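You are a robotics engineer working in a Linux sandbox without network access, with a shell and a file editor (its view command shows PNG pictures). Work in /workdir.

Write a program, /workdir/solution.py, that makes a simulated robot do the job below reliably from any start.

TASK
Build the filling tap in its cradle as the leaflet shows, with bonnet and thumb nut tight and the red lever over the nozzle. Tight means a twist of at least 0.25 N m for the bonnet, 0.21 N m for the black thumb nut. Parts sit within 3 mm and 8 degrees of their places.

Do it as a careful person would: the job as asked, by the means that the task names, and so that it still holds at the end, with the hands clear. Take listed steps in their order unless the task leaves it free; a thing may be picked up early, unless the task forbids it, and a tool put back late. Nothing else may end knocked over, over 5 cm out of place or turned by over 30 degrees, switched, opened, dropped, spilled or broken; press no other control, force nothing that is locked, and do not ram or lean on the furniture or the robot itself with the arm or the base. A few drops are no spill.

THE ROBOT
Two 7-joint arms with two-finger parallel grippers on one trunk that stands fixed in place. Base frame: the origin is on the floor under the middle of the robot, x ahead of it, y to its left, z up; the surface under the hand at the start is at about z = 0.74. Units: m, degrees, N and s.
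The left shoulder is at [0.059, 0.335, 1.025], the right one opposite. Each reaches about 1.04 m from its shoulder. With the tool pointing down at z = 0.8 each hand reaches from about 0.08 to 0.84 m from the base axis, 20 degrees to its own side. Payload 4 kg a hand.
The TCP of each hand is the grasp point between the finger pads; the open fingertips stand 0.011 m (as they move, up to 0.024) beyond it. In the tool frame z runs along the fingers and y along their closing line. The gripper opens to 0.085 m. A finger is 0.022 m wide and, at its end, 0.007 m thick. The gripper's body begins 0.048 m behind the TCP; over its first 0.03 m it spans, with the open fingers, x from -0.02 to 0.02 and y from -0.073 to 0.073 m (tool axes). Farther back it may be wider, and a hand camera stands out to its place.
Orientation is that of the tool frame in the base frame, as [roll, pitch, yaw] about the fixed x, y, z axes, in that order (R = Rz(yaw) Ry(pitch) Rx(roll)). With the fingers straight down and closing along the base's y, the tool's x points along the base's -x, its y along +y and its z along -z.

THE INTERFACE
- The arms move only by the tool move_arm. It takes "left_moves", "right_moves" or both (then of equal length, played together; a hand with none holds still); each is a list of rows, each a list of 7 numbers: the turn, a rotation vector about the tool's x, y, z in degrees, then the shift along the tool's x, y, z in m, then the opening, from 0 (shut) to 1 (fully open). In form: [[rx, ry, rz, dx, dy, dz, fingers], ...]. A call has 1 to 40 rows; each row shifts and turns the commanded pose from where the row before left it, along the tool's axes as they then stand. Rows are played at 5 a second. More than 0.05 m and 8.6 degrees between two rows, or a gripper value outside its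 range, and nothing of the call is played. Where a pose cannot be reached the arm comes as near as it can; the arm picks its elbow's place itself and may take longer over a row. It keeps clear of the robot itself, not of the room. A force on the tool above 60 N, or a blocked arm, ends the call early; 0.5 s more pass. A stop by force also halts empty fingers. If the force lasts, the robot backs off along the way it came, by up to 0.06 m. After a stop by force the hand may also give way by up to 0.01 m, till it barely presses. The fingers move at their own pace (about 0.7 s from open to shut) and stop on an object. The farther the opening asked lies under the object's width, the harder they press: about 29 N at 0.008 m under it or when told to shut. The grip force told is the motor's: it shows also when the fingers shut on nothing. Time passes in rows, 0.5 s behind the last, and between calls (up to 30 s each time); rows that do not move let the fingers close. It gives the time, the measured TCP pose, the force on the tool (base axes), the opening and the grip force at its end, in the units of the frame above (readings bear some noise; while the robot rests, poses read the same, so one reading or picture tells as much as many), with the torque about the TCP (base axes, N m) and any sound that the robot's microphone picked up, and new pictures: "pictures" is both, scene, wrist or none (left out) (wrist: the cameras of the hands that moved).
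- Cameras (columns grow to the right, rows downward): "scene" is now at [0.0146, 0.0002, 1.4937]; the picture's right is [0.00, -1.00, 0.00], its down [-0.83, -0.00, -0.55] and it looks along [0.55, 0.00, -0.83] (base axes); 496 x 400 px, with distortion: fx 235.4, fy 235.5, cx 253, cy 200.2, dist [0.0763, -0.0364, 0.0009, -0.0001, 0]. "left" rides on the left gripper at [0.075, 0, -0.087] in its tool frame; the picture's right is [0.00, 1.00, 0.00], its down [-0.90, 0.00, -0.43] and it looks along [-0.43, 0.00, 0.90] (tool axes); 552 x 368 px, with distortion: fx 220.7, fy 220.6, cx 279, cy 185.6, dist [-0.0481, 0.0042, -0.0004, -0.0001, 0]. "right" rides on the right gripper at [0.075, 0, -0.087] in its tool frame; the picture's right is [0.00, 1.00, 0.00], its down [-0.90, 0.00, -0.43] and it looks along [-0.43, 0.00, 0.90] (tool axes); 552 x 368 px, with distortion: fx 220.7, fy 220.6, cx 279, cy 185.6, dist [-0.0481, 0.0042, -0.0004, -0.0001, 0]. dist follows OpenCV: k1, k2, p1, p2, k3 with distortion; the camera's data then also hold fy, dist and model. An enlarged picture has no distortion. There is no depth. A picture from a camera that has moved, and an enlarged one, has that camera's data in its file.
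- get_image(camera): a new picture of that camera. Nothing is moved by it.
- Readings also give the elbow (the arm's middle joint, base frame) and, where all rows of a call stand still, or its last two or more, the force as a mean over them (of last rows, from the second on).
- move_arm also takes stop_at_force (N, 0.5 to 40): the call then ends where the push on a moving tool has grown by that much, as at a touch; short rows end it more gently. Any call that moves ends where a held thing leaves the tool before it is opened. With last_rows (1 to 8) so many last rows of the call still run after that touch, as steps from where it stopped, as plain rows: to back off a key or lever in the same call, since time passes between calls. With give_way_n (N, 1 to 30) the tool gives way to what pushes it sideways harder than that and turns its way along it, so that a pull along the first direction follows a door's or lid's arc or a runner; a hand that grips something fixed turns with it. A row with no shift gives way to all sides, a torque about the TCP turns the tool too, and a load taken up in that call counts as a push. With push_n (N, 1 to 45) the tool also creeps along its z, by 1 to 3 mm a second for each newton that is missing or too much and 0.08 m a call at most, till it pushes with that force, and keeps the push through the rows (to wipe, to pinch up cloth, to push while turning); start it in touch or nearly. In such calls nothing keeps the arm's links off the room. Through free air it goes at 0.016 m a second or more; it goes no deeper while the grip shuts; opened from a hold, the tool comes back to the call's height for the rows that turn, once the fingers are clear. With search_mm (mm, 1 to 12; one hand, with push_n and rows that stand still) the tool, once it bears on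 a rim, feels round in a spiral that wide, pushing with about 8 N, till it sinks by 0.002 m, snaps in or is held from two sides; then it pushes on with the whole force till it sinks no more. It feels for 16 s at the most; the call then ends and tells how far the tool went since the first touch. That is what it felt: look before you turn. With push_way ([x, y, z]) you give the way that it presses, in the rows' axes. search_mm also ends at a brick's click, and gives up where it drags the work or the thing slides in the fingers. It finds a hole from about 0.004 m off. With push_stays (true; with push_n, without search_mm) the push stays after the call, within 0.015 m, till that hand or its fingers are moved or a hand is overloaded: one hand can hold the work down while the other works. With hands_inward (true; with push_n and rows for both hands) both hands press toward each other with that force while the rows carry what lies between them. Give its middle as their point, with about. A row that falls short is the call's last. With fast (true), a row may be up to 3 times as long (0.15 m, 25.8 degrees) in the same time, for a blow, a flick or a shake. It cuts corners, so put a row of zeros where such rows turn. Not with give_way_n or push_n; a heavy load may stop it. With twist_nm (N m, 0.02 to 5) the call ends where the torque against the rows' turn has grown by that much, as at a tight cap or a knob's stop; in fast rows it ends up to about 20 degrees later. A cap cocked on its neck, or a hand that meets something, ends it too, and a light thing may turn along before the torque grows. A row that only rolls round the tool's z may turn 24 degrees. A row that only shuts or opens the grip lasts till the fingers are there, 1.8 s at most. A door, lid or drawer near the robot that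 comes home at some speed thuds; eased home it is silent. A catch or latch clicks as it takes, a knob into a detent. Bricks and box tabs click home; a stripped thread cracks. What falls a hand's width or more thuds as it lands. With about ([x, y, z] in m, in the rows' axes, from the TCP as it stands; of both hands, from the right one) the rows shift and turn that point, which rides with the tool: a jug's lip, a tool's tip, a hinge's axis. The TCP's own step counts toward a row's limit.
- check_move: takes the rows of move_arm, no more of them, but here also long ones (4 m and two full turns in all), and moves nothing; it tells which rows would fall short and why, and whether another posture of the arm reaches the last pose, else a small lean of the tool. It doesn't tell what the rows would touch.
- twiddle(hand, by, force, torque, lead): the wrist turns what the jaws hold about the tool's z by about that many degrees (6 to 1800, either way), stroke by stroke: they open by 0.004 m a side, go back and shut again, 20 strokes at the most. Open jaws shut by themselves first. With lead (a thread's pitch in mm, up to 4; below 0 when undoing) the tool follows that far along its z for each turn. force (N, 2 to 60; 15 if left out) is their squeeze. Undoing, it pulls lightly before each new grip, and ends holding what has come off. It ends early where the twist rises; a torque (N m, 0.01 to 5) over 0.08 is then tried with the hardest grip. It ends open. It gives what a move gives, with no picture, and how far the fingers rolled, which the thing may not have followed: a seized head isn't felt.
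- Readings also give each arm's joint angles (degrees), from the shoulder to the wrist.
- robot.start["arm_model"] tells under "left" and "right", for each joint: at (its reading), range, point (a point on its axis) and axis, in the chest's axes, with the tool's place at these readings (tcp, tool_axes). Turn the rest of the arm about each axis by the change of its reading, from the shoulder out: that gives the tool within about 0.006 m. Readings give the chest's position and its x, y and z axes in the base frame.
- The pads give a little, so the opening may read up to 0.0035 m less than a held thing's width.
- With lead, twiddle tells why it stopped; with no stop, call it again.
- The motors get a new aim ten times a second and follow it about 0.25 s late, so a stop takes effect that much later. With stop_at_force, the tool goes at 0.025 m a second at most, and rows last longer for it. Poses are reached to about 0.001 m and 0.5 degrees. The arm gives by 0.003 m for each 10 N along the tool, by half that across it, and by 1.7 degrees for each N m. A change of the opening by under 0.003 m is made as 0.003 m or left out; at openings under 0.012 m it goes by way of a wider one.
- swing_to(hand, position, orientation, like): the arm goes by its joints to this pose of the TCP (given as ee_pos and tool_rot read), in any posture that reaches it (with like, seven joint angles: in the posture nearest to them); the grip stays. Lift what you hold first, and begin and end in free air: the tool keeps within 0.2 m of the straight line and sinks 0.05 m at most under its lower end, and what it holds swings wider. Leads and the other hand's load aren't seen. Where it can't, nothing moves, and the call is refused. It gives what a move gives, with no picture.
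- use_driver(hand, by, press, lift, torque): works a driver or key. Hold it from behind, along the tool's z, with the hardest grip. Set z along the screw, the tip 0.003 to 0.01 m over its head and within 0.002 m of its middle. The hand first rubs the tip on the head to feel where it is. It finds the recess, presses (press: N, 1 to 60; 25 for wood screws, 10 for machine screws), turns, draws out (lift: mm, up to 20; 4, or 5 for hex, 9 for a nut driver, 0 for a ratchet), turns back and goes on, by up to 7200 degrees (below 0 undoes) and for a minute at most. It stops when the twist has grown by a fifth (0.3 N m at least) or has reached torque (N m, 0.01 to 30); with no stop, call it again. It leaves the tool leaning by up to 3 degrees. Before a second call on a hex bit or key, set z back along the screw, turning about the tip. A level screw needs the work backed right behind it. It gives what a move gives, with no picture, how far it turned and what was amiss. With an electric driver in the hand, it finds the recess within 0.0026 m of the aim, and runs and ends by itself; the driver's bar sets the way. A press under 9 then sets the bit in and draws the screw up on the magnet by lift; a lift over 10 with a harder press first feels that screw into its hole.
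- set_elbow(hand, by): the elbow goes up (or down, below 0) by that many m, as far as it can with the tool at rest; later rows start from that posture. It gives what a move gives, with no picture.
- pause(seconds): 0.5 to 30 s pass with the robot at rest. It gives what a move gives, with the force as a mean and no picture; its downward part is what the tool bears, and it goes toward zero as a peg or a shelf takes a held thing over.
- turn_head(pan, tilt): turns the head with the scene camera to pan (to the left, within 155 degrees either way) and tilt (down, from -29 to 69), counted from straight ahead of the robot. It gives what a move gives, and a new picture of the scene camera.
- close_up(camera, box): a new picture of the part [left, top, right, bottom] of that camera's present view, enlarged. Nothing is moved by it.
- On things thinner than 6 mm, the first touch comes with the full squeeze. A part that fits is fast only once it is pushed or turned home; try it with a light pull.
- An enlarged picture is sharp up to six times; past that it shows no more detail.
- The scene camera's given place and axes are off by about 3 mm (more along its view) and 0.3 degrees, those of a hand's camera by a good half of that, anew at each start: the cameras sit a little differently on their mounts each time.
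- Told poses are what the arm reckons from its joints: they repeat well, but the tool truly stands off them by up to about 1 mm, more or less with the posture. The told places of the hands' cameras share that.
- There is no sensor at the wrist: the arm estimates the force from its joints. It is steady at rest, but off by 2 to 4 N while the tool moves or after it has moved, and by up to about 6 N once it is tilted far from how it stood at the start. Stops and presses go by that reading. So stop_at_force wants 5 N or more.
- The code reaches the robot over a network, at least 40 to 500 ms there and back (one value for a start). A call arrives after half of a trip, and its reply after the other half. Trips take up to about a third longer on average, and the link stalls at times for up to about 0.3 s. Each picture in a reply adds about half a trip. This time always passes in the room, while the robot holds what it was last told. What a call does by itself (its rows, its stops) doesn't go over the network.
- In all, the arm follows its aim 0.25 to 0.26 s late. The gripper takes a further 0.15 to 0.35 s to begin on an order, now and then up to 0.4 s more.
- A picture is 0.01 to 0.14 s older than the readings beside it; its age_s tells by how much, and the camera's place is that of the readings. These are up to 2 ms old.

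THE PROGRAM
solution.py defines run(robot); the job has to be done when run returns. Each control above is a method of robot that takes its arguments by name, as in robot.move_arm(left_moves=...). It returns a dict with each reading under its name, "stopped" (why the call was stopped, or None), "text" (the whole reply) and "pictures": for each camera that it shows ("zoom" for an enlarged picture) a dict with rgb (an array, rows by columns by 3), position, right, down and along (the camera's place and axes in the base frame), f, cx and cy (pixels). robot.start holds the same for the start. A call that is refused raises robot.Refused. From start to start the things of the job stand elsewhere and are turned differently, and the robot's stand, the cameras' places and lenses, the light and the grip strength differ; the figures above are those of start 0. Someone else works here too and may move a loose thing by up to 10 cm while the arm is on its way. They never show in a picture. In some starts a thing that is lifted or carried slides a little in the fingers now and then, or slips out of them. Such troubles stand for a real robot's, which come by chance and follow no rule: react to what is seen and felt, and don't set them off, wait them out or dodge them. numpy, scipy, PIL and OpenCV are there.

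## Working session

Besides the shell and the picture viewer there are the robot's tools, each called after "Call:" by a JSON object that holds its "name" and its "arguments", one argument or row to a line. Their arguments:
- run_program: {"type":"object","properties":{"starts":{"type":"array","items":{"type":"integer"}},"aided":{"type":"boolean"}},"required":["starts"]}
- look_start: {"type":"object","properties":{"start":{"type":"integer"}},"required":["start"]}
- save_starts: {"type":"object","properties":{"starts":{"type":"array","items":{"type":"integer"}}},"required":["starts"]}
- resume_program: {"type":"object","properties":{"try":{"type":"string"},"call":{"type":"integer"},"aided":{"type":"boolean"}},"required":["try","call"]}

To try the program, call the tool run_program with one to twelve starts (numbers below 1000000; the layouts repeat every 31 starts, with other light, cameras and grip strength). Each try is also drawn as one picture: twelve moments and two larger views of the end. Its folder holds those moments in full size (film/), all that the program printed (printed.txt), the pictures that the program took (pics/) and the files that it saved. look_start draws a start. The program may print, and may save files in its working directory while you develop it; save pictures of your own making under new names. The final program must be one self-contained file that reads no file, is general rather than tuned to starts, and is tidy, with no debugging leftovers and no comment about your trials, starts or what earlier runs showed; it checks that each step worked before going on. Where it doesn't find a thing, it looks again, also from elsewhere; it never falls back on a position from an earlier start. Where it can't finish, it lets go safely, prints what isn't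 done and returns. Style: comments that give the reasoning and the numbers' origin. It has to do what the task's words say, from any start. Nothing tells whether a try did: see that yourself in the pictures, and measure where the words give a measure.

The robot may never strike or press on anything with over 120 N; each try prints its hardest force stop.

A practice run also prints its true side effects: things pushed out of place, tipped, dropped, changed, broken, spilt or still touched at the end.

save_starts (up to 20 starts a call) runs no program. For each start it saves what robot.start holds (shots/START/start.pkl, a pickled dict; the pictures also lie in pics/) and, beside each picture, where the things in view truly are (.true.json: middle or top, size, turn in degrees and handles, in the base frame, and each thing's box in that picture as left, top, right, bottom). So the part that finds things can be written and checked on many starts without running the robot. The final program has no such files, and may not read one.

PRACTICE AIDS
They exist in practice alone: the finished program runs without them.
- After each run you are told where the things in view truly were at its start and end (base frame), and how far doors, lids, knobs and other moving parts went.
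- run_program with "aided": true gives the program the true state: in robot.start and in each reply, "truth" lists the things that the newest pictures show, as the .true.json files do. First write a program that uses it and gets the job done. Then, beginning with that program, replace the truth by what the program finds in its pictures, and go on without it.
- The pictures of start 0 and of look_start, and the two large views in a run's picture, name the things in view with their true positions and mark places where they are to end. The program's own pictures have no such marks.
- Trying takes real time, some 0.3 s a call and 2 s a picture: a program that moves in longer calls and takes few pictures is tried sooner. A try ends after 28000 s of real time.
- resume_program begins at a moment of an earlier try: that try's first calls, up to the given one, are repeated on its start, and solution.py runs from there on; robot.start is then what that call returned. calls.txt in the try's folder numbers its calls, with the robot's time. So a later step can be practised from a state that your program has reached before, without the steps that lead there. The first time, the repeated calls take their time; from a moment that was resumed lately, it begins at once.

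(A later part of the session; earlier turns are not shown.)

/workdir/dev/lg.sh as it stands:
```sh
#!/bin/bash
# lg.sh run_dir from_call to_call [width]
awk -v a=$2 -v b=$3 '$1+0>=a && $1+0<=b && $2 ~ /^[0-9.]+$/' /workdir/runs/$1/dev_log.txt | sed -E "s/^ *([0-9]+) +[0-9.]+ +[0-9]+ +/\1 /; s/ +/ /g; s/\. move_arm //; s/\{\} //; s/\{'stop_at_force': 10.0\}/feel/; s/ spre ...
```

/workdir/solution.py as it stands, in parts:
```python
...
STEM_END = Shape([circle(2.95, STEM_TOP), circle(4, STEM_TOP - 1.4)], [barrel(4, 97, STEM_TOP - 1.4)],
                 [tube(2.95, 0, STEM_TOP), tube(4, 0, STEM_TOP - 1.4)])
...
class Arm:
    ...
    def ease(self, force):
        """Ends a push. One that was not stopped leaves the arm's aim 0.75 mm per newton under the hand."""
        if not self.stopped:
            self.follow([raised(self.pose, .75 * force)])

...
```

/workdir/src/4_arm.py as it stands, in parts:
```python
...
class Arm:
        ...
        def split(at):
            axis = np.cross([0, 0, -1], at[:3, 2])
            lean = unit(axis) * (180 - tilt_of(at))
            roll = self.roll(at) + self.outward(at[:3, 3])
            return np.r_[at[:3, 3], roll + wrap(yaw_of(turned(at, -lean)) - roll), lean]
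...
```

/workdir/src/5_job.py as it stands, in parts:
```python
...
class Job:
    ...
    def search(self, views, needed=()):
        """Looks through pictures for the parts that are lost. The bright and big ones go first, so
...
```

Call:
{"name": "run_program", "arguments": {
  "starts": [32,46,38,33,34,35,36,41]
}}

```text
start 32: the program ran to its end; ended at 1160 s after 458 calls; force stops 0; side effects: none; picture: runs/031_start32/film.png
truly, at the start (base frame, m): seat ring middle [0.617, 0.325, 0.766], turned -90.0 degrees; seat ring middle [0.617, 0.27, 0.766], turned -90.0 degrees; ball stem middle [0.561, 0.451, 0.752], turned -1.0 degrees; bonnet gasket middle [0.786, 0.305, 0.76], turned -90.0 degrees; stem packing middle [0.714, 0.36, 0.755], turned 146.0 degrees; gland collar middle [0.67, 0.362, 0.753], turned 76.0 degrees; lever washer middle [0.611, 0.075, 0.759], turned -90.0 degrees; red lever middle [0.611, -0.043, 0.762], turned -90.0 degrees; bonnet middle [0.826, 0.104, 0.762], turned 9.0 degrees; black thumb nut middle [0.812, -0.055, 0.756], turned -7.0 degrees; valve casting middle [0.711, 0.099, 0.796], turned -90.0 degrees; green work board middle [0.701, 0.1, 0.761], turned -90.0 degrees
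truly, at the end (base frame, m): seat ring middle [0.711, 0.132, 0.777], turned -91.0 degrees; seat ring middle [0.71, 0.098, 0.777], turned -91.0 degrees; ball stem middle [0.711, 0.115, 0.806], turned -97.0 degrees; bonnet gasket middle [0.712, 0.115, 0.798], turned -106.0 degrees; stem packing middle [0.711, 0.115, 0.822], turned 66.0 degrees; gland collar middle [0.711, 0.114, 0.83], turned 100.0 degrees; lever washer middle [0.711, 0.114, 0.844], turned -77.0 degrees; red lever middle [0.711, 0.059, 0.838], turned -90.0 degrees; bonnet middle [0.711, 0.115, 0.812], turned -38.0 degrees; black thumb nut middle [0.711, 0.114, 0.852], turned -49.0 degrees; blue water sample middle [0.497, -0.645, 0.754], turned -178.0 degrees; brown sample box left front ear middle [0.409, -0.732, 0.741], turned to -0.0 degrees (shut 90.0, open 0.0)
truly, parts that move: brown sample box left front ear turns from 90 (shut) to 0 (open) degrees: -0 at the start, -0 to -0 on the way, -0 at the end
The washer: it slipped out of the fingers.
The washer: it slipped out of the fingers.
The tap is built.
calls 458 sim 1160.1 real 1826 built 10

start 46: the program ran to its end; ended at 1007 s after 453 calls; force stops 0; side effects: none; picture: runs/031_start46/film.png
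truly, at the start (base frame, m): seat ring middle [0.567, 0.125, 0.766], turned -90.0 degrees; seat ring middle [0.567, 0.07, 0.766], turned -90.0 degrees; ball stem middle [0.549, 0.168, 0.8], turned -149.0 degrees; bonnet gasket middle [0.736, 0.105, 0.76], turned -90.0 degrees; stem packing middle [0.618, 0.028, 0.755], turned 81.0 degrees; gland collar middle [0.561, -0.065, 0.753], turned -90.0 degrees; lever washer middle [0.561, -0.125, 0.759], turned -90.0 degrees; red lever middle [0.561, -0.243, 0.762], turned -90.0 degrees; bonnet middle [0.756, -0.071, 0.762], turned 177.0 degrees; black thumb nut middle [0.648, -0.241, 0.756], turned -173.0 degrees; valve casting middle [0.661, -0.101, 0.796], turned -90.0 degrees; green work board middle [0.651, -0.1, 0.761], turned -90.0 degrees
truly, at the end (base frame, m): seat ring middle [0.662, -0.067, 0.777], turned -91.0 degrees; seat ring middle [0.662, -0.101, 0.777], turned -89.0 degrees; ball stem middle [0.662, -0.085, 0.806], turned -97.0 degrees; bonnet gasket middle [0.661, -0.084, 0.798], turned -61.0 degrees; stem packing middle [0.662, -0.084, 0.822], turned 128.0 degrees; gland collar middle [0.662, -0.085, 0.83], turned -90.0 degrees; lever washer middle [0.662, -0.085, 0.844], turned -93.0 degrees; red lever middle [0.662, -0.14, 0.838], turned -89.0 degrees; bonnet middle [0.661, -0.084, 0.812], turned -156.0 degrees; black thumb nut middle [0.662, -0.085, 0.852], turned 94.0 degrees
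The blue seat ring: it is not in the tap.
The blue seat ring: it is not to be seen.
The tap is built.
calls 453 sim 1006.7 real 1505 built 10

start 38: the program ran to its end; ended at 1508 s after 720 calls; force stops 0; side effects: none; picture: runs/031_start38/film.png
truly, at the start (base frame, m): seat ring middle [0.617, 0.175, 0.766], turned -90.0 degrees; seat ring middle [0.617, 0.12, 0.766], turned -90.0 degrees; ball stem middle [0.616, -0.003, 0.8], turned -21.0 degrees; bonnet gasket middle [0.786, 0.155, 0.76], turned -90.0 degrees; stem packing middle [0.77, 0.211, 0.755], turned -25.0 degrees; gland collar middle [0.563, -0.028, 0.753], turned 132.0 degrees; lever washer middle [0.611, -0.075, 0.759], turned -90.0 degrees; red lever middle [0.611, -0.193, 0.762], turned -90.0 degrees; bonnet middle [0.733, -0.211, 0.762], turned 15.0 degrees; black thumb nut middle [0.821, -0.137, 0.756], turned -118.0 degrees; valve casting middle [0.711, -0.051, 0.796], turned -90.0 degrees; green work board middle [0.701, -0.05, 0.761], turned -90.0 degrees
truly, at the end (base frame, m): seat ring middle [0.707, -0.053, 0.777], turned -90.0 degrees; seat ring middle [0.709, -0.018, 0.777], turned -90.0 degrees; ball stem middle [0.708, -0.036, 0.805], turned -66.0 degrees; bonnet gasket middle [0.708, -0.035, 0.798], turned -82.0 degrees; stem packing middle [0.582, 0.042, 0.755], turned 78.0 degrees; gland collar middle [0.56, -0.027, 0.753], turned 132.0 degrees; lever washer middle [0.608, -0.074, 0.759], turned -90.0 degrees; red lever middle [0.608, -0.192, 0.762], turned -90.0 degrees; bonnet middle [0.708, -0.035, 0.812], turned 22.0 degrees; black thumb nut middle [0.818, -0.136, 0.756], turned -117.0 degrees
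The blue seat ring: it slipped out of the fingers.
The blue seat ring: it slipped out of the fingers.
The yellow packing: it slipped out of the fingers.
The yellow packing: it does not go in.
The yellow packing: it does not go in.
The yellow packing: it does not go in.
The yellow packing: it does not go in.
The yellow packing: it does not go in.
The yellow packing: it does not go in.
The yellow packing: it does not go in.
The tap is not finished: the yellow packing is not as it should be. Parts that are not in it: yellow packing, brown collar, red lever, washer, black thumb nut.
calls 720 sim 1507.8 real 3659 built 5

start 33: the program ran to its end; ended at 1002 s after 462 calls; force stops 0; side effects: none; picture: runs/031_start33/film.png
truly, at the start (base frame, m): seat ring middle [0.617, 0.275, 0.766], turned -90.0 degrees; seat ring middle [0.617, 0.22, 0.766], turned -90.0 degrees; ball stem middle [0.664, 0.216, 0.8], turned -4.0 degrees; bonnet gasket middle [0.786, 0.255, 0.76], turned -90.0 degrees; stem packing middle [0.567, 0.072, 0.755], turned -63.0 degrees; gland collar middle [0.564, 0.131, 0.753], turned -131.0 degrees; lever washer middle [0.611, 0.025, 0.759], turned -90.0 degrees; red lever middle [0.611, -0.093, 0.762], turned -90.0 degrees; bonnet middle [0.807, -0.072, 0.762], turned -3.0 degrees; black thumb nut middle [0.693, -0.085, 0.756], turned -78.0 degrees; valve casting middle [0.711, 0.049, 0.796], turned -90.0 degrees; green work board middle [0.701, 0.05, 0.761], turned -90.0 degrees
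truly, at the end (base frame, m): seat ring middle [0.711, 0.048, 0.777], turned -90.0 degrees; seat ring middle [0.711, 0.081, 0.777], turned -90.0 degrees; ball stem middle [0.712, 0.064, 0.806], turned 82.0 degrees; bonnet gasket middle [0.712, 0.065, 0.798], turned -90.0 degrees; stem packing middle [0.711, 0.064, 0.822], turned -49.0 degrees; gland collar middle [0.712, 0.064, 0.83], turned -132.0 degrees; lever washer middle [0.712, 0.063, 0.844], turned -143.0 degrees; red lever middle [0.712, 0.008, 0.838], turned -90.0 degrees; bonnet middle [0.711, 0.064, 0.812], turned 22.0 degrees; black thumb nut middle [0.712, 0.063, 0.852], turned -175.0 degrees; blue water sample middle [0.496, -0.695, 0.754], turned -178.0 degrees
The tap is built.
calls 462 sim 1002.2 real 1849 built 10

start 34: the program ran to its end; ended at 1308 s after 604 calls; force stops 0; side effects: none; picture: runs/031_start34/film.png
truly, at the start (base frame, m): seat ring middle [0.567, 0.275, 0.766], turned -90.0 degrees; seat ring middle [0.567, 0.22, 0.766], turned -90.0 degrees; ball stem middle [0.595, 0.318, 0.8], turned -112.0 degrees; bonnet gasket middle [0.736, 0.255, 0.76], turned -90.0 degrees; stem packing middle [0.558, 0.178, 0.755], turned 41.0 degrees; gland collar middle [0.519, 0.103, 0.753], turned -89.0 degrees; lever washer middle [0.561, 0.025, 0.759], turned -90.0 degrees; red lever middle [0.561, -0.093, 0.762], turned -90.0 degrees; bonnet middle [0.763, -0.028, 0.762], turned -23.0 degrees; valve casting middle [0.661, 0.049, 0.796], turned -90.0 degrees; green work board middle [0.651, 0.05, 0.761], turned -90.0 degrees
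truly, at the end (base frame, m): seat ring middle [0.661, 0.048, 0.777], turned -89.0 degrees; seat ring middle [0.661, 0.082, 0.777], turned -91.0 degrees; ball stem middle [0.661, 0.064, 0.806], turned -98.0 degrees; bonnet gasket middle [0.662, 0.065, 0.798], turned -106.0 degrees; stem packing middle [0.661, 0.064, 0.822], turned 14.0 degrees; gland collar middle [0.662, 0.064, 0.83], turned -89.0 degrees; lever washer middle [0.662, 0.064, 0.844], turned -132.0 degrees; red lever middle [0.662, 0.009, 0.838], turned -89.0 degrees; bonnet middle [0.661, 0.065, 0.812], turned 24.0 degrees; black thumb nut middle [0.662, 0.064, 0.852], turned 17.0 degrees; blue water sample middle [0.447, -0.695, 0.754], turned -178.0 degrees
solution.py:1620: UserWarning: Gimbal lock detected. Setting third angle to zero since it is not possible to uniquely determine all angles.
  if name=='search' and lost: log('  found %.0fs'%(time.process_time()-t0),*['%s %s%s;'%(p.name.split()[-1],None if p.where is None else rel(p.where)[:4].round().astype(int),' FALLEN'*(p.stance is p.fallen)) for p in lost])
solution.py:1590: UserWarning: Gimbal lock detected. Setting third angle to zero since it is not possible to uniquely determine all angles.
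  D.n+=1;n=shape_name(shape);log('fit#%d'%D.n,n,'%.2f'%s,rel(w),'spread',spread,'pics',[v.index for v in views])
The blue seat ring: it slipped out of the fingers.
The blue seat ring: the fingers closed to 0 mm, not to 5 mm.
The blue seat ring: the fingers closed to 0 mm, not to 32 mm.
The black thumb nut: it turns on and on without getting tight.
The tap is built.
calls 604 sim 1307.6 real 2788 built 10

start 35: the program ran to its end; ended at 908 s after 411 calls; force stops 0; side effects: none; picture: runs/031_start35/film.png
truly, at the start (base frame, m): seat ring middle [0.517, 0.275, 0.766], turned -90.0 degrees; seat ring middle [0.517, 0.22, 0.766], turned -90.0 degrees; ball stem middle [0.568, 0.202, 0.8], turned 84.0 degrees; bonnet gasket middle [0.686, 0.255, 0.76], turned -90.0 degrees; stem packing middle [0.47, 0.128, 0.755], turned 178.0 degrees; gland collar middle [0.544, 0.049, 0.753], turned 77.0 degrees; lever washer middle [0.511, 0.025, 0.759], turned -90.0 degrees; red lever middle [0.511, -0.093, 0.762], turned -90.0 degrees; bonnet middle [0.719, -0.15, 0.762], turned -12.0 degrees; black thumb nut middle [0.596, -0.155, 0.756], turned -90.0 degrees; valve casting middle [0.611, 0.049, 0.796], turned -90.0 degrees; green work board middle [0.601, 0.05, 0.761], turned -90.0 degrees
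truly, at the end (base frame, m): seat ring middle [0.612, 0.048, 0.777], turned -90.0 degrees; seat ring middle [0.611, 0.082, 0.777], turned -90.0 degrees; ball stem middle [0.611, 0.064, 0.806], turned 83.0 degrees; bonnet gasket middle [0.612, 0.065, 0.798], turned -113.0 degrees; stem packing middle [0.612, 0.064, 0.822], turned 166.0 degrees; gland collar middle [0.612, 0.064, 0.83], turned -148.0 degrees; lever washer middle [0.612, 0.064, 0.844], turned -131.0 degrees; red lever middle [0.612, 0.009, 0.838], turned -89.0 degrees; bonnet middle [0.612, 0.065, 0.812], turned 82.0 degrees; black thumb nut middle [0.611, 0.064, 0.852], turned -126.0 degrees; blue water sample middle [0.397, -0.695, 0.754], turned -178.0 degrees
The tap is built.
calls 411 sim 908.1 real 1402 built 10

start 36: the program ran to its end; ended at 1154 s after 485 calls; force stops 0; side effects: none; picture: runs/031_start36/film.png
truly, at the start (base frame, m): seat ring middle [0.567, 0.175, 0.766], turned -90.0 degrees; seat ring middle [0.567, 0.12, 0.766], turned -90.0 degrees; ball stem middle [0.516, 0.062, 0.8], turned 167.0 degrees; bonnet gasket middle [0.736, 0.155, 0.76], turned -90.0 degrees; stem packing middle [0.61, 0.207, 0.755], turned -54.0 degrees; gland collar middle [0.529, -0.052, 0.753], turned -51.0 degrees; lever washer middle [0.561, -0.075, 0.759], turned -90.0 degrees; red lever middle [0.561, -0.193, 0.762], turned -90.0 degrees; bonnet middle [0.75, -0.093, 0.762], turned -85.0 degrees; black thumb nut middle [0.761, -0.008, 0.756], turned 29.0 degrees; valve casting middle [0.661, -0.051, 0.796], turned -90.0 degrees; green work board middle [0.651, -0.05, 0.761], turned -90.0 degrees
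truly, at the end (base frame, m): seat ring middle [0.661, -0.053, 0.777], turned -91.0 degrees; seat ring middle [0.661, -0.02, 0.777], turned -90.0 degrees; ball stem middle [0.662, -0.037, 0.806], turned 82.0 degrees; bonnet gasket middle [0.662, -0.036, 0.798], turned -74.0 degrees; stem packing middle [0.662, -0.037, 0.822], turned 5.0 degrees; gland collar middle [0.662, -0.037, 0.83], turned -42.0 degrees; lever washer middle [0.662, -0.037, 0.844], turned -141.0 degrees; red lever middle [0.662, -0.092, 0.838], turned -90.0 degrees; bonnet middle [0.662, -0.036, 0.812], turned -36.0 degrees; black thumb nut middle [0.662, -0.037, 0.852], turned -51.0 degrees
The blue seat ring: it does not go in.
The tap is built.
calls 485 sim 1153.6 real 1929 built 10

start 41: the program ran to its end; ended at 1061 s after 454 calls; force stops 0; side effects: none; picture: runs/031_start41/film.png
truly, at the start (base frame, m): seat ring middle [0.517, 0.175, 0.766], turned -90.0 degrees; seat ring middle [0.517, 0.12, 0.766], turned -90.0 degrees; ball stem middle [0.596, 0.165, 0.8], turned -90.0 degrees; bonnet gasket middle [0.686, 0.155, 0.76], turned -90.0 degrees; stem packing middle [0.53, 0.025, 0.755], turned 6.0 degrees; gland collar middle [0.552, -0.228, 0.753], turned 45.0 degrees; lever washer middle [0.511, -0.075, 0.759], turned -90.0 degrees; red lever middle [0.511, -0.193, 0.762], turned -90.0 degrees; bonnet middle [0.702, -0.153, 0.762], turned 59.0 degrees; black thumb nut middle [0.622, -0.258, 0.756], turned -84.0 degrees; valve casting middle [0.611, -0.051, 0.796], turned -90.0 degrees; green work board middle [0.601, -0.05, 0.761], turned -90.0 degrees
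truly, at the end (base frame, m): seat ring middle [0.612, -0.052, 0.777], turned -90.0 degrees; seat ring middle [0.613, -0.018, 0.777], turned -91.0 degrees; ball stem middle [0.612, -0.035, 0.806], turned -98.0 degrees; bonnet gasket middle [0.612, -0.034, 0.798], turned -121.0 degrees; stem packing middle [0.612, -0.035, 0.822], turned 14.0 degrees; gland collar middle [0.612, -0.035, 0.83], turned 60.0 degrees; lever washer middle [0.612, -0.036, 0.844], turned -132.0 degrees; red lever middle [0.612, -0.091, 0.838], turned -89.0 degrees; bonnet middle [0.612, -0.035, 0.812], turned 84.0 degrees; black thumb nut middle [0.612, -0.036, 0.852], turned -115.0 degrees
The tap is built.
calls 454 sim 1060.4 real 1786 built 10
```

```bash
cd /workdir && cp solution.py dev/solution_031.py
grep -E "> fit_part|TROUBLE fit_part|> screw|> set_aside|< look_at_tap|> press" runs/031_start38/dev_log.txt | sed -E 's/ +/ /g' | cut -c1-130 | head -40
```

```text
 30 73.5 143 > fit_part [blue seat ring]
 39 112.8 177 TROUBLE fit_part it slipped out of the fingers
 40 114.2 178 > fit_part [blue seat ring]
 64 152.5 228 < look_at_tap [-17.04 0.77 28. -0.61 -0.2 1.97]
 64 152.5 228 > fit_part [blue seat ring]
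 73 169.5 247 TROUBLE fit_part it slipped out of the fingers
 74 170.9 248 > fit_part [blue seat ring]
 98 210.7 303 < look_at_tap [17.72 -0.3 26.22 -0.15 0.27 -1.72]
 98 210.7 303 > fit_part [ball stem]
 125 264.0 385 < look_at_tap [-0.13 -0.3 26.19 1.08 0.09 -0.1 ]
 125 264.0 385 > fit_part [red gasket]
 147 307.4 425 < look_at_tap [-1.47 0.32 51.87 0.87 11.24 4.48]
 147 307.4 425 > press [red gasket, 46.50, 158.98]
 157 326.6 445 < look_at_tap [-0.08 0.64 45.5 -0.01 -0.27 1.43]
 157 326.6 445 > fit_part [bonnet]
 205 420.6 589 < look_at_tap [ 0.24 -4.32 56.61 -0.52 0.02 0.06]
 205 420.6 589 > screw [bonnet]
 255 598.8 987 < look_at_tap [ 0.07 -3.97 50.32 -8.35 0.04 0.08]
 255 598.8 987 > fit_part [yellow packing]
 266 629.3 1012 TROUBLE fit_part it slipped out of the fingers
 267 630.7 1013 > fit_part [yellow packing]
 327 744.6 1277 TROUBLE fit_part it does not go in
 332 757.4 1296 > fit_part [yellow packing]
 392 871.8 1636 TROUBLE fit_part it does not go in
 397 885.3 1664 > fit_part [yellow packing]
 457 994.6 2028 TROUBLE fit_part it does not go in
 462 1006.4 2050 > fit_part [yellow packing]
 521 1121.3 2419 TROUBLE fit_part it does not go in
 524 1126.3 2430 > fit_part [yellow packing]
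 582 1233.6 2801 TROUBLE fit_part it does not go in
 588 1246.9 2834 > fit_part [yellow packing]
 647 1357.2 3212 TROUBLE fit_part it does not go in
 652 1369.0 3243 > fit_part [yellow packing]
 713 1489.5 3628 TROUBLE fit_part it does not go in
```

```bash
cd /workdir && dev/lg.sh 031_start38 166 206 150 | grep -vE "plan|> |held" | cut -c1-150
```

```text
166 r 2 tcp [176.77 20.64 34.15] h 135.1 lean 2.9 gap 43.9 F [-0.1 -1. 0.8] Mz 0.08 
167 r 9 tcp [177.47 20.14 149.85] h 135.1 lean 2.9 gap 43.9 F [2.4 2.6 -3.5] Mz -0.07 
168 r 5 tcp [40.02 -23.87 149.35] h 150.3 lean 3.2 gap 43.9 F [1.6 0.8 -2.8] Mz 0.05 
169 fit#72 bonnet 0.57 [40.04 -23.14 115.08 60.41 -0.2 0.2]
169 fit#73 bonnet 0.58 [40.05 -23.07 115.09 60.78 -0.41 0.26]
170 fit#74 CASTING 0.64 [-0.01 0.27 0. -0.01 0. 0.]
171 r 3 tcp [0.38 -0.88 150.15] h 149.9 lean 3.1 gap 43.9 F [0.9 -0.9 -3.5] Mz 0.05 
172 r 3 feel tcp [0.38 -0.98 143.85] h 149.9 lean 3.1 gap 43.9 F [2.8 1.2 -3.6] Mz 0.11 
172 < bring [0.14 -0.3 90.27 149.99 -3. 180.]
173 r 12 feel tcp [0.28 -0.48 94.95] h 149.9 lean 3.3 gap 43.9 F [0.2 -0.7 3.5] Mz 0.04 
174 r 2 tcp [0.18 -0.48 94.95] h 149.9 lean 3.3 gap 43.9 F [2. 0.2 -2.4] Mz 0.02 
175 r 12 {'push_n': 10} tcp [0.08 -0.28 94.95] h 149.8 lean 3.3 gap 43.9 F [-1.8 -2.9 7.7] Mz -0.02 
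176 r 2 tcp [0.08 -0.28 94.95] h 149.8 lean 3.3 gap 43.9 F [1.3 -1.6 -2.2] Mz 0.01 
177 r 2 feel tcp [0.08 -0.28 94.95] h 150.3 lean 3.3 gap 43.9 F [-0.8 -3. 4.4] Mz -0.03 
178 r 2 tcp [0.08 -0.28 94.95] h 150.3 lean 3.3 gap 43.9 F [4.8 -1.3 -0.1] Mz 0.01 
179 r 12 {'push_n': 10} tcp [-0.02 -0.38 94.95] h 150.0 lean 3.2 gap 43.9 F [-0.3 -3.4 7.5] Mz -0.11 
180 r 2 tcp [-0.72 -0.28 95.25] h 150.0 lean 2.8 gap 43.9 F [1.5 -1.7 -3.3] Mz -0.11 
181 r 2 feel tcp [0.08 -0.38 95.05] h 150.0 lean 3.1 gap 43.9 F [0.8 -3. 3.3] Mz -0.08 
182 r 2 tcp [-0.22 -0.28 95.25] h 150.0 lean 2.9 gap 43.9 F [0.6 -2.1 -2.5] Mz -0.11 
183 r 3 {'push_n': 10, 'search_mm': 3} tcp [1.58 -0.79 95.15] h 150.2 lean 1.5 gap 43.9 F [4.8 -4.7 4.3] Mz 0.00 
184 r 2 tcp [1.38 -0.79 95.25] h 151.1 lean 1.4 gap 43.9 F [8. -1.9 -4.7] Mz -0.11 
185 r 2 feel tcp [1.88 -1.09 95.15] h 150.4 lean 2.3 gap 43.9 F [7.9 -3.8 2.1] Mz -0.02 
186 r 2 tcp [1.88 -1.09 95.15] h 150.4 lean 2.3 gap 43.9 F [9.7 -2.6 -3.5] Mz -0.03 
187 r 5 tcp [-3.32 -4.88 151.35] h 150.6 lean 2.7 gap 43.9 F [0.6 -0.4 -3.2] Mz -0.16 
188 r 3 tcp [39.45 -23.13 149.85] h 149.6 lean 3.3 gap 43.9 F [1.3 1.4 -2.4] Mz -0.11 
189 fit#75 bonnet 0.27 [37.67 -21.82 114.66 59.64 0.3 0.3]
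189 fit#76 bonnet 0.58 [38.54 -22.44 110.91 59.67 0.38 1.13]
190 fit#77 CASTING 0.33 [-0.03 -1.9 0. 0.55 0. 0.]
191 r 2 tcp [39.55 -23.03 154.95] h 149.6 lean 3.3 gap 43.9 F [1.2 0.5 -4.6] Mz -0.06 
192 r 3 tcp [0.98 -0.28 155.35] h 150.1 lean 2.8 gap 43.9 F [1.8 0.8 -3.3] Mz -0.01 
193 r 3 feel tcp [0.08 -0.18 148.15] h 150.1 lean 2.1 gap 43.9 F [1.7 0.5 -1.7] Mz 0.03 
193 < bring [0.1 0. 94.95 149.97 -2.17 179.92]
194 r 12 feel tcp [0.48 -0.58 105.95] h 150.1 lean 2.1 gap 43.9 F [-0.2 -1. -1.9] Mz 0.04 STOP row 12 F changed by as much as was asked; the commanded
195 r 4 feel tcp [0.08 -0.58 99.65] h 150.1 lean 2.1 gap 43.9 F [-2.8 -1. 4.6] Mz 0.00 
196 r 2 tcp [0.48 -0.48 98.45] h 150.1 lean 2.0 gap 43.9 F [0.1 -0.9 -3.4] Mz 0.02 
197 r 12 {'push_n': 10} tcp [-0.72 -1.08 96.15] h 149.9 lean 2.1 gap 43.9 F [-3.6 -1.6 6.3] Mz 0.00 
198 r 2 tcp [-0.62 -0.78 96.15] h 149.9 lean 1.9 gap 43.9 F [-0.2 -0.5 -2.2] Mz 0.02 
199 r 2 feel tcp [-0.42 -1.08 96.15] h 150.0 lean 2.2 gap 43.9 F [-1.1 0.5 -1.6] Mz 0.02 
200 r 2 tcp [-1.42 -0.58 96.05] h 150.0 lean 2.5 gap 49.9 F [-0.4 1.9 1.7] Mz -0.01 
201 r 5 tcp [-0.52 -0.68 147.55] h 150.0 lean 2.5 gap 49.7 F [2.4 0.2 0.5] Mz 0.07 
202 r 2 tcp [13.87 -6.6 146.75] h 150.6 lean 0.2 gap 60.3 F [2.8 0. 1.4] Mz -0.09 
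204 r 14 tcp [-8.83 -11.67 146.55] h 50.5 lean 0.9 gap 60.3 F [1.5 0.6 -1.1] Mz 0.05 
205 fit#78 bonnet 0.18 [0.72 -1.73 51.3 0.05 1.22 2.]
205 fit#79 bonnet 0.54 [0.23 -4.05 56.61 -0.53 0.02 0.06]
205 < look_at_tap [0.24 -4.32 56.61 -0.52 0.02 0.06]
206 r 21 tcp [0.58 -4.48 146.85] h -150.4 lean 0.9 gap 56.4 F [1.5 0.4 1.7] Mz 0.03 
```

```bash
cd /workdir && for r in 030_start46 030_start39 030_start38 030_start37 031_start32 031_start46 031_start33 031_start34 031_start35 031_start36 031_start41; do echo $r "$(grep 'CASTING' runs/$r/dev_log.txt | tail -3 | sed -E 's/.*CASTING ([0-9.]+) \[ *([-0-9.]+) +([-0-9.]+) +[-0-9.]+ +([-0-9.]+).*/\1:\4/' | tr '\n' ' ')" "$(grep '  casting' runs/$r/dev_log.txt | head -1 | sed -E 's/.*casting \[ *[-0-9.]+ +[-0-9.]+ +[-0-9.]+ +([-0-9.]+).*/cast \1/')" "$(awk '/> set_lever/{p=1} p' runs/$r/dev_log.txt | grep -E 'gap 1[67]|< look' | sed -E 's/.*tcp/tcp/; s/ lean.*//; s/.*look_at_tap//; s/ +/ /g' | tr '\n' ' ')"; done; grep -h "Mz\|TROUBLE" runs/031_start34/dev_log.txt | awk '$1>=430 && $1<=600' | grep -E "push_n|TROUBLE| r 7 | l 7 " | sed -E 's/ +/ /g; s/ J \[[^]]*\]//; s/\. move_arm//; s/\(.*//; s/\{.push_n[^}]*\}/PUSH/; s/^ ([0-9]+) [0-9.]+ [0-9]+/\1/; s/ F \[[^]]*\]//' | cut -c1-120
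```

```text
030_start46 0.78:-0.43 0.75:-0.34 0.73:-0.25  cast -89.81 tcp [ 80.09 2.61 110.83] h -178.5  [ 0.76 0.44 85.85 1.65 1.4 0.01] 
030_start39 0.78:-0.62 0.74:-0.58 0.74:-0.57  cast -90.2 tcp [ 80.08 2.44 110.43] h -178.1  [ 1.99 0.41 84.47 1.13 1.7 0.67] 
030_start38 0.70:-0.46 0.67:-0.45 0.66:-0.43  cast -90.01 tcp [ 80.12 1.94 111.05] h -178.2  [ 2. -0.52 84.2 1.88 0.93 2. ] 
030_start37 0.68:-0.71 0.74:-0.85 0.71:-0.78  cast -90. tcp [ 79.82 2.75 111.33] h 1.5  [ 1.39 0.73 85.64 1.38 1.69 2.04] 
031_start32 0.67:-0.2 0.71:-0.15 0.77:-0.3  cast -90.1 tcp [ 80.34 1.67 111.83] h 1.4  [ 1.57 0.41 86.04 0.88 1.95 2.03] 
031_start46 0.79:-0.48 0.75:-0.49 0.75:-0.51  cast -89.8 tcp [ 80.01 2.08 111.03] h -178.8  [ 1.2 0.58 85.75 1.05 1.97 0.93] 
031_start33 0.71:-0.42 0.76:-0.48 0.75:-0.46  cast -90.02 tcp [ 79.04 1.8 112.43] h 1.2  [ 1.2 0.47 85. 1.16 1.03 2.01] 
031_start34 0.66:-0.37 0.73:-0.51 0.74:-0.52  cast -89.88 tcp [ 80.07 2.01 111.03] h 1.3  [ 1.33 1.08 86.2 1.01 1.73 2.04] 
031_start35 0.69:-0.59 0.74:-0.69 0.75:-0.52  cast -90.07 tcp [ 80.28 1.44 111.23] h 1.3  [ 1.62 0.55 85.69 1.39 1.92 2.04] 
031_start36 0.69:-0.45 0.76:-0.56 0.75:-0.48  cast -90.17 tcp [ 80.08 1.28 111.23] h -178.8  [ 0.76 -0.04 84.23 0.7 1.01 1.13] 
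031_start41 0.80:-0.86 0.77:-0.85 0.77:-0.8  cast -90.19 tcp [ 80.15 1.43 110.53] h -178.8  [ 0.82 0.7 85.2 1.03 1.3 2.03] 
431  l 20 PUSH tcp [ 0.88 0.23 121.13] h -29.5 lean 0.2 gap 29.3 Mz 0.02 
436  l 20 PUSH tcp [ 0.58 0.22 121.53] h -29.6 lean 0.2 gap 29.3 Mz -0.01 
441  l 20 PUSH tcp [ 0.58 0.52 121.63] h -29.2 lean 0.2 gap 29.3 Mz 0.04 
446  l 20 PUSH tcp [ 0.98 -0.17 121.63] h -29.0 lean 0.0 gap 29.3 Mz -0.09 
451  l 20 PUSH tcp [ 0.98 0.33 122.03] h -29.0 lean 0.3 gap 29.3 Mz -0.04 
456  l 20 PUSH tcp [ 0.98 0.63 122.33] h -28.7 lean 0.3 gap 29.3 Mz -0.03 
461  l 20 PUSH tcp [ 1.18 0.83 120.73] h 88.0 lean 0.4 gap 29.3 Mz 0.06 STOP row 8 
465  l 7 {} tcp [ 0.78 0.13 122.43] h 138.0 lean 0.1 gap 29.3 Mz -0.16 
469  l 7 {} tcp [ 0.88 0.53 122.53] h 127.9 lean 0.2 gap 29.3 Mz -0.09 
473  l 7 {} tcp [ 1.18 0.43 121.93] h 118.2 lean 0.1 gap 29.5 Mz -0.03 
477  l 20 PUSH tcp [ 0.98 0.63 121.73] h -1.8 lean 0.4 gap 29.5 Mz 0.01 
482  l 20 PUSH tcp [ 0.88 0.53 122.83] h 55.8 lean 0.2 gap 29.5 Mz 0.08 STOP row 15 
486  l 7 {} tcp [ 0.47 1.02 122.23] h 165.8 lean 0.2 gap 29.5 Mz 0.20 
490  l 7 {} tcp [ 1.07 0.93 123.13] h 156.0 lean 0.1 gap 29.5 Mz 0.15 
494  l 7 {} tcp [ 0.98 0.43 122.43] h 146.3 lean 0.4 gap 30.0 Mz 0.10 
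498  l 20 PUSH tcp [ 0.88 0.23 121.53] h 127.3 lean 0.3 gap 29.5 Mz 0.02 STOP row 4 
502  l 7 {} tcp [ 1.08 0.53 122.83] h 117.8 lean 0.1 gap 29.5 Mz 0.10 
506  l 7 {} tcp [ 1.08 0.83 121.73] h 168.0 lean 0.1 gap 30.0 Mz 0.01 
510  l 7 {} tcp [ 0.48 0.52 122.73] h 158.2 lean 0.2 gap 29.3 Mz 0.03 
514  l 20 PUSH tcp [ 0.18 0.52 121.93] h 154.5 lean 0.2 gap 29.5 Mz -0.03 STOP row 2 
518  l 7 {} tcp [ 0.57 1.12 122.53] h 145.0 lean 0.1 gap 30.0 Mz 0.09 
522  l 7 {} tcp [ 1.38 -0.07 122.73] h 134.9 lean 0.3 gap 30.0 Mz 0.08 
526  l 7 {} tcp [ 0.98 0.43 121.73] h 125.2 lean 0.2 gap 29.3 Mz 0.09 
530  l 20 PUSH tcp [ 0.87 1.03 122.43] h 178.7 lean 0.3 gap 30.0 Mz 0.00 STOP row 2 
534  l 7 {} tcp [ 0.28 0.72 122.63] h 169.2 lean 0.1 gap 30.0 Mz 0.15 
538  l 7 {} tcp [ 0.48 0.12 122.63] h 159.1 lean 0.2 gap 29.5 Mz -0.15 
542  l 7 {} tcp [ 1.28 0.73 122.13] h 149.5 lean 0.3 gap 29.3 Mz 0.27 
546  l 20 PUSH tcp [ 1.08 0.13 122.33] h 145.8 lean 0.1 gap 30.0 Mz -0.05 STOP row 2 
550  l 7 {} tcp [ 0.27 1.32 122.23] h 136.4 lean 0.1 gap 30.0 Mz 0.04 
551 TROUBLE screw it turns on and on without getting tight
551 TROUBLE fit_part it turns on and on without getting tight
560  l 20 PUSH tcp [ 1.48 0.23 122.23] h 146.9 lean 0.0 gap 30.0 Mz -0.07 STOP row 2 
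564  l 7 {} tcp [ 0.57 1.22 122.33] h 137.2 lean 0.1 gap 30.0 Mz 0.11 
568  l 7 {} tcp [ 1.18 0.43 122.33] h 127.4 lean 0.3 gap 29.5 Mz 0.09 
572  l 7 {} tcp [ 1.18 0.53 122.63] h 117.8 lean 0.1 gap 29.3 Mz 0.22 
576  l 20 PUSH tcp [ 1.77 0.93 122.43] h 175.6 lean 0.4 gap 30.0 Mz -0.16 STOP row 2 
580  l 7 {} tcp [ 0.27 1.12 122.63] h 165.8 lean 0.2 gap 30.0 Mz 0.13 
584  l 7 {} tcp [ 0.98 0.53 122.63] h 155.7 lean 0.3 gap 29.5 Mz -0.04 
588  l 7 {} tcp [ 2.18 0.44 121.83] h 146.2 lean 0.1 gap 29.3 Mz 0.31 
595  l 7 {} tcp [ 80.57 1.41 147.13] h 1.2 lean 0.1 gap 32.3 Mz -0.04 
```

```bash
cd /workdir && cat > /tmp/t6.py <<'E'
import re,glob
for f in sorted(glob.glob('/workdir/runs/031_*/dev_log.txt')):
    out=[];prev=None;on=False
    for l in open(f):
        if '> screw' in l: on=True;out.append('\n   '+l.split('[')[1][:6]+':')
        if '> look_at_tap' in l: on=False
        m=re.search(r'move_arm [lr] (\d+) (\{.*?\}).* h ([-\d.]+) lean.*gap ([\d.]+).*Mz ([-\d.]+)',l)
        if on and m:
            n,opt,h,gap,mz=int(m.group(1)),m.group(2),float(m.group(3)),float(m.group(4)),float(m.group(5))
            if 'push' in opt:
                s=re.search(r'STOP row (\d+)',l);out.append('|' if not s else 'S%s(%d)'%(s.group(1),(prev[3]-h)%360))
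            if prev and prev[0]>2 and 'push' not in prev[1] and gap>prev[4]+5 and n==2: out.append('%.2f'%(prev[2]-mz))
            prev=(n,opt,mz,h,gap)
    print(f.split('/')[3],*out)
E
python3 /tmp/t6.py; grep -h "grip_force\|grip force" runs/031_start34/calls.txt | head -2; head -c 600 runs/031_start34/calls.txt
```

```text
031_start32 
   bonnet: | | | | | | | | | | | | S3(4) 0.33 0.38 
   black : | | | | | | | | | | | | S12(94) 0.33
031_start33 
   bonnet: | | | | | | | | | | | | S4(5) 0.26 0.58 
   black : | | | | | | | | | | | | S5(37) 0.21 0.28 0.24 S2(7) 0.06 0.23 0.26 S2(3) 0.17 0.14 0.26 S2(1) 0.20 0.10 0.31
031_start34 
   bonnet: | | | | | | | | | S22(61) 0.01 0.04 -0.04 | S22(59) 0.68 
   black : | | | | | | | | | | S8(63) 0.02 0.03 0.02 | S15(122) 0.20 0.24 0.18 S4(18) 0.27 0.14 0.15 S2(3) 0.21 0.12 0.27 S2(6) 0.22 0.10 0.27 S2(3) 0.18 
   black : S2(3) 0.15 0.13 0.28 S2(1) 0.15 0.12 0.33
031_start35 
   bonnet: | | | | | | | | | | | | S3(6) 0.48 
   black : | | | | | | | | | | | | S4(29) 0.17 0.22 0.36
031_start36 
   bonnet: | | | | | | | | S6(15) 0.03 -0.02 0.13 | | | S17(44) 0.41 
   black : | | | | | | | | | | S6(46) 0.09 0.02 0.08 | | S2(6) 0.30 0.36
031_start38 
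   bonnet: | | | | | | | | | | | | S4(7) 0.75
031_start41 
   bonnet: | | | | | | | | | | | | S3(4) 0.71 
   black : | | | | | | | | | | | | S6(40) 0.17 0.22 0.27 S2(7) 0.15 0.30 0.24 S4(25) 0.12 0.25 0.10 S2(2) 0.08 0.21 0.33
031_start46 
   bonnet: | | | | | | | | | | | | S3(4) 0.45 
   black : | | | | | | | | | | | | S8(59) 0.30 0.45
1 7.4 s swing_to
2 16.3 s swing_to
3 17.6 s turn_head
4 17.8 s close_up
5 18.1 s close_up
6 23.4 s move_arm
7 23.6 s close_up
8 27.5 s move_arm
9 27.6 s close_up
10 31.6 s move_arm
11 31.8 s close_up
12 35.1 s move_arm
13 39.2 s move_arm
14 40.5 s move_arm
15 42.5 s move_arm
16 46.6 s move_arm
17 50.2 s move_arm
18 50.4 s close_up
19 54.4 s move_arm
20 54.5 s close_up
21 58.5 s move_arm
22 58.7 s close_up
23 63.2 s move_arm
24 67.3 s move_arm
25 68.6 s move_arm
26 70.4 s move_arm
27 73.7 s move_arm
28 73.8 s close_up
29 74.1 s close_up
30 74.3 s close_up
31 99.7 s move_arm
32 99.8 s close_up
3
```

```bash
cd /workdir; wc -l src/*; cat src/1_head.py; cat mk.sh; cat dev/sub.py
```

```text
  122 src/1_head.py
  267 src/2_seeing.py
  242 src/3_parts.py
  226 src/4_arm.py
  662 src/5_job.py
 1519 total
"""Builds the filling tap in its cradle, in the leaflet's order.

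Lengths are in mm and angles in degrees. A pose is a 4 x 4 matrix in the robot's base frame.
The "site" is the frame of the work board: its origin lies on the board's top under the middle
of the casting's bowl, x runs along the nozzle, y toward the leaflet and z up. The sizes of the
parts and fixtures were measured in enlarged pictures; where they stand is found anew each time.
"""
from contextlib import suppress
from dataclasses import dataclass

import cv2
import numpy as np
from numpy.linalg import inv, norm
from scipy.spatial.transform import Rotation


class Trouble(Exception):
    """A step did not work out; the text says what was seen or felt."""


class Blocked(Trouble):
    """There is no way for a hand to get at something."""


# ---------------------------------------------------------------------------- geometry

def pose(x=0., y=0., z=0., yaw=0., pitch=0., roll=0.):
    """The pose with this shift and the turn Rz(yaw) Ry(pitch) Rx(roll); arrays give many poses."""
    values = np.stack(np.broadcast_arrays(x, y, z, yaw, pitch, roll), -1).astype(float)
    flat = values.reshape(-1, 6)
    result = np.tile(np.eye(4), (len(flat), 1, 1))
    result[:, :3, :3] = Rotation.from_euler("ZYX", flat[:, 3:], degrees=True).as_matrix()
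    result[:, :3, 3] = flat[:, :3]
    return result.reshape(values.shape[:-1] + (4, 4))


def carry(poses, points):
    """Points given in a pose's own frame, in the frame outside it."""
    return points @ np.swapaxes(poses[..., :3, :3], -1, -2) + poses[..., None, :3, 3]


def raised(poses, by):
    return pose(z=by) @ poses


def turned(start, vector):
    """The pose turned about its own origin by a rotation vector in the outer frame."""
    result = start.copy()
    result[:3, :3] = Rotation.from_rotvec(vector, degrees=True).as_matrix() @ start[:3, :3]
    return result


def difference(start, end):
    """The rotation vector and the shift that lead from one pose to another, in the first's axes."""
    step = inv(start) @ end
    return Rotation.from_matrix(step[:3, :3]).as_rotvec(degrees=True), step[:3, 3]


def wrap(angle, period=360.):
    return (angle + period / 2) % period - period / 2


def bearing(vector):
    return np.degrees(np.arctan2(vector[..., 1], vector[..., 0]))


def yaw_of(poses):
    return bearing(poses[..., :3, 0])


def tilt_of(poses):
    return np.degrees(np.arccos(np.clip(poses[..., 2, 2], -1, 1)))


def unit(vectors):
    return vectors / np.maximum(norm(vectors, axis=-1, keepdims=True), 1e-9)


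def grid(*axes):
    """Every combination of the values, one per row."""
    return np.stack(np.meshgrid(*axes, indexing="ij"), -1).reshape(-1, len(axes))


def span(low, high, step):
    """Even steps of at most this size from low to high, both included."""
    return np.linspace(low, high, int(np.ceil((high - low) / step)) + 1)


# Solids are functions that give the distance of points from them, below 0 inside. They tell both
# what hides an edge from a camera and what a hand would run into.

def block(xs, ys, zs, yaw=0.):
    low, high = np.sort([xs, ys, zs]).T
    axes = pose(yaw=yaw)[:3, :3]
    return lambda points: (abs(points @ axes - (low + high) / 2) - (high - low) / 2).max(-1)


def tube(radius, bottom, top, bore=-np.inf, at=(0., 0.)):
    def distance(points):
        out = norm(points[..., :2] - at, axis=-1)
        return np.maximum(np.maximum(out - radius, bore - out),
                          np.maximum(points[..., 2] - top, bottom - points[..., 2]))
    return distance


def union(solids):
    return lambda points: np.min([solid(points) for solid in solids], axis=0)


def bounded(solid, middle, radius):
    """The same solid, quicker: far from the circle that it stands in, that circle will do."""
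    def distance(points):
        result = norm(points[..., :2] - middle, axis=-1) - radius
        near = result < 15
        result[near] = solid(points[near])
        return result
    return distance


def placed(solid, where):
    back = inv(where)
    return lambda points: solid(points @ back[:3, :3].T + back[:3, 3])
#!/bin/bash
# mk.sh [dev suffix files]: concatenates the program
cd /workdir && cat src/[1-5]_*.py "$@" > solution.py && python3 -m py_compile solution.py && rm -rf __pycache__ && wc -l solution.py
def sub(f,a,b):
    f='/workdir/'+f;s=open(f).read(); assert s.count(a)==1,(f,a,s.count(a)); open(f,'w').write(s.replace(a,b))
def between(f,a,b,new):
    f='/workdir/'+f;s=open(f).read(); assert s.count(a)==1,(f,a,s.count(a)); i=s.index(a); j=s.index(b,i+1) if b else len(s); open(f,'w').write(s[:i]+new+s[j:])
```

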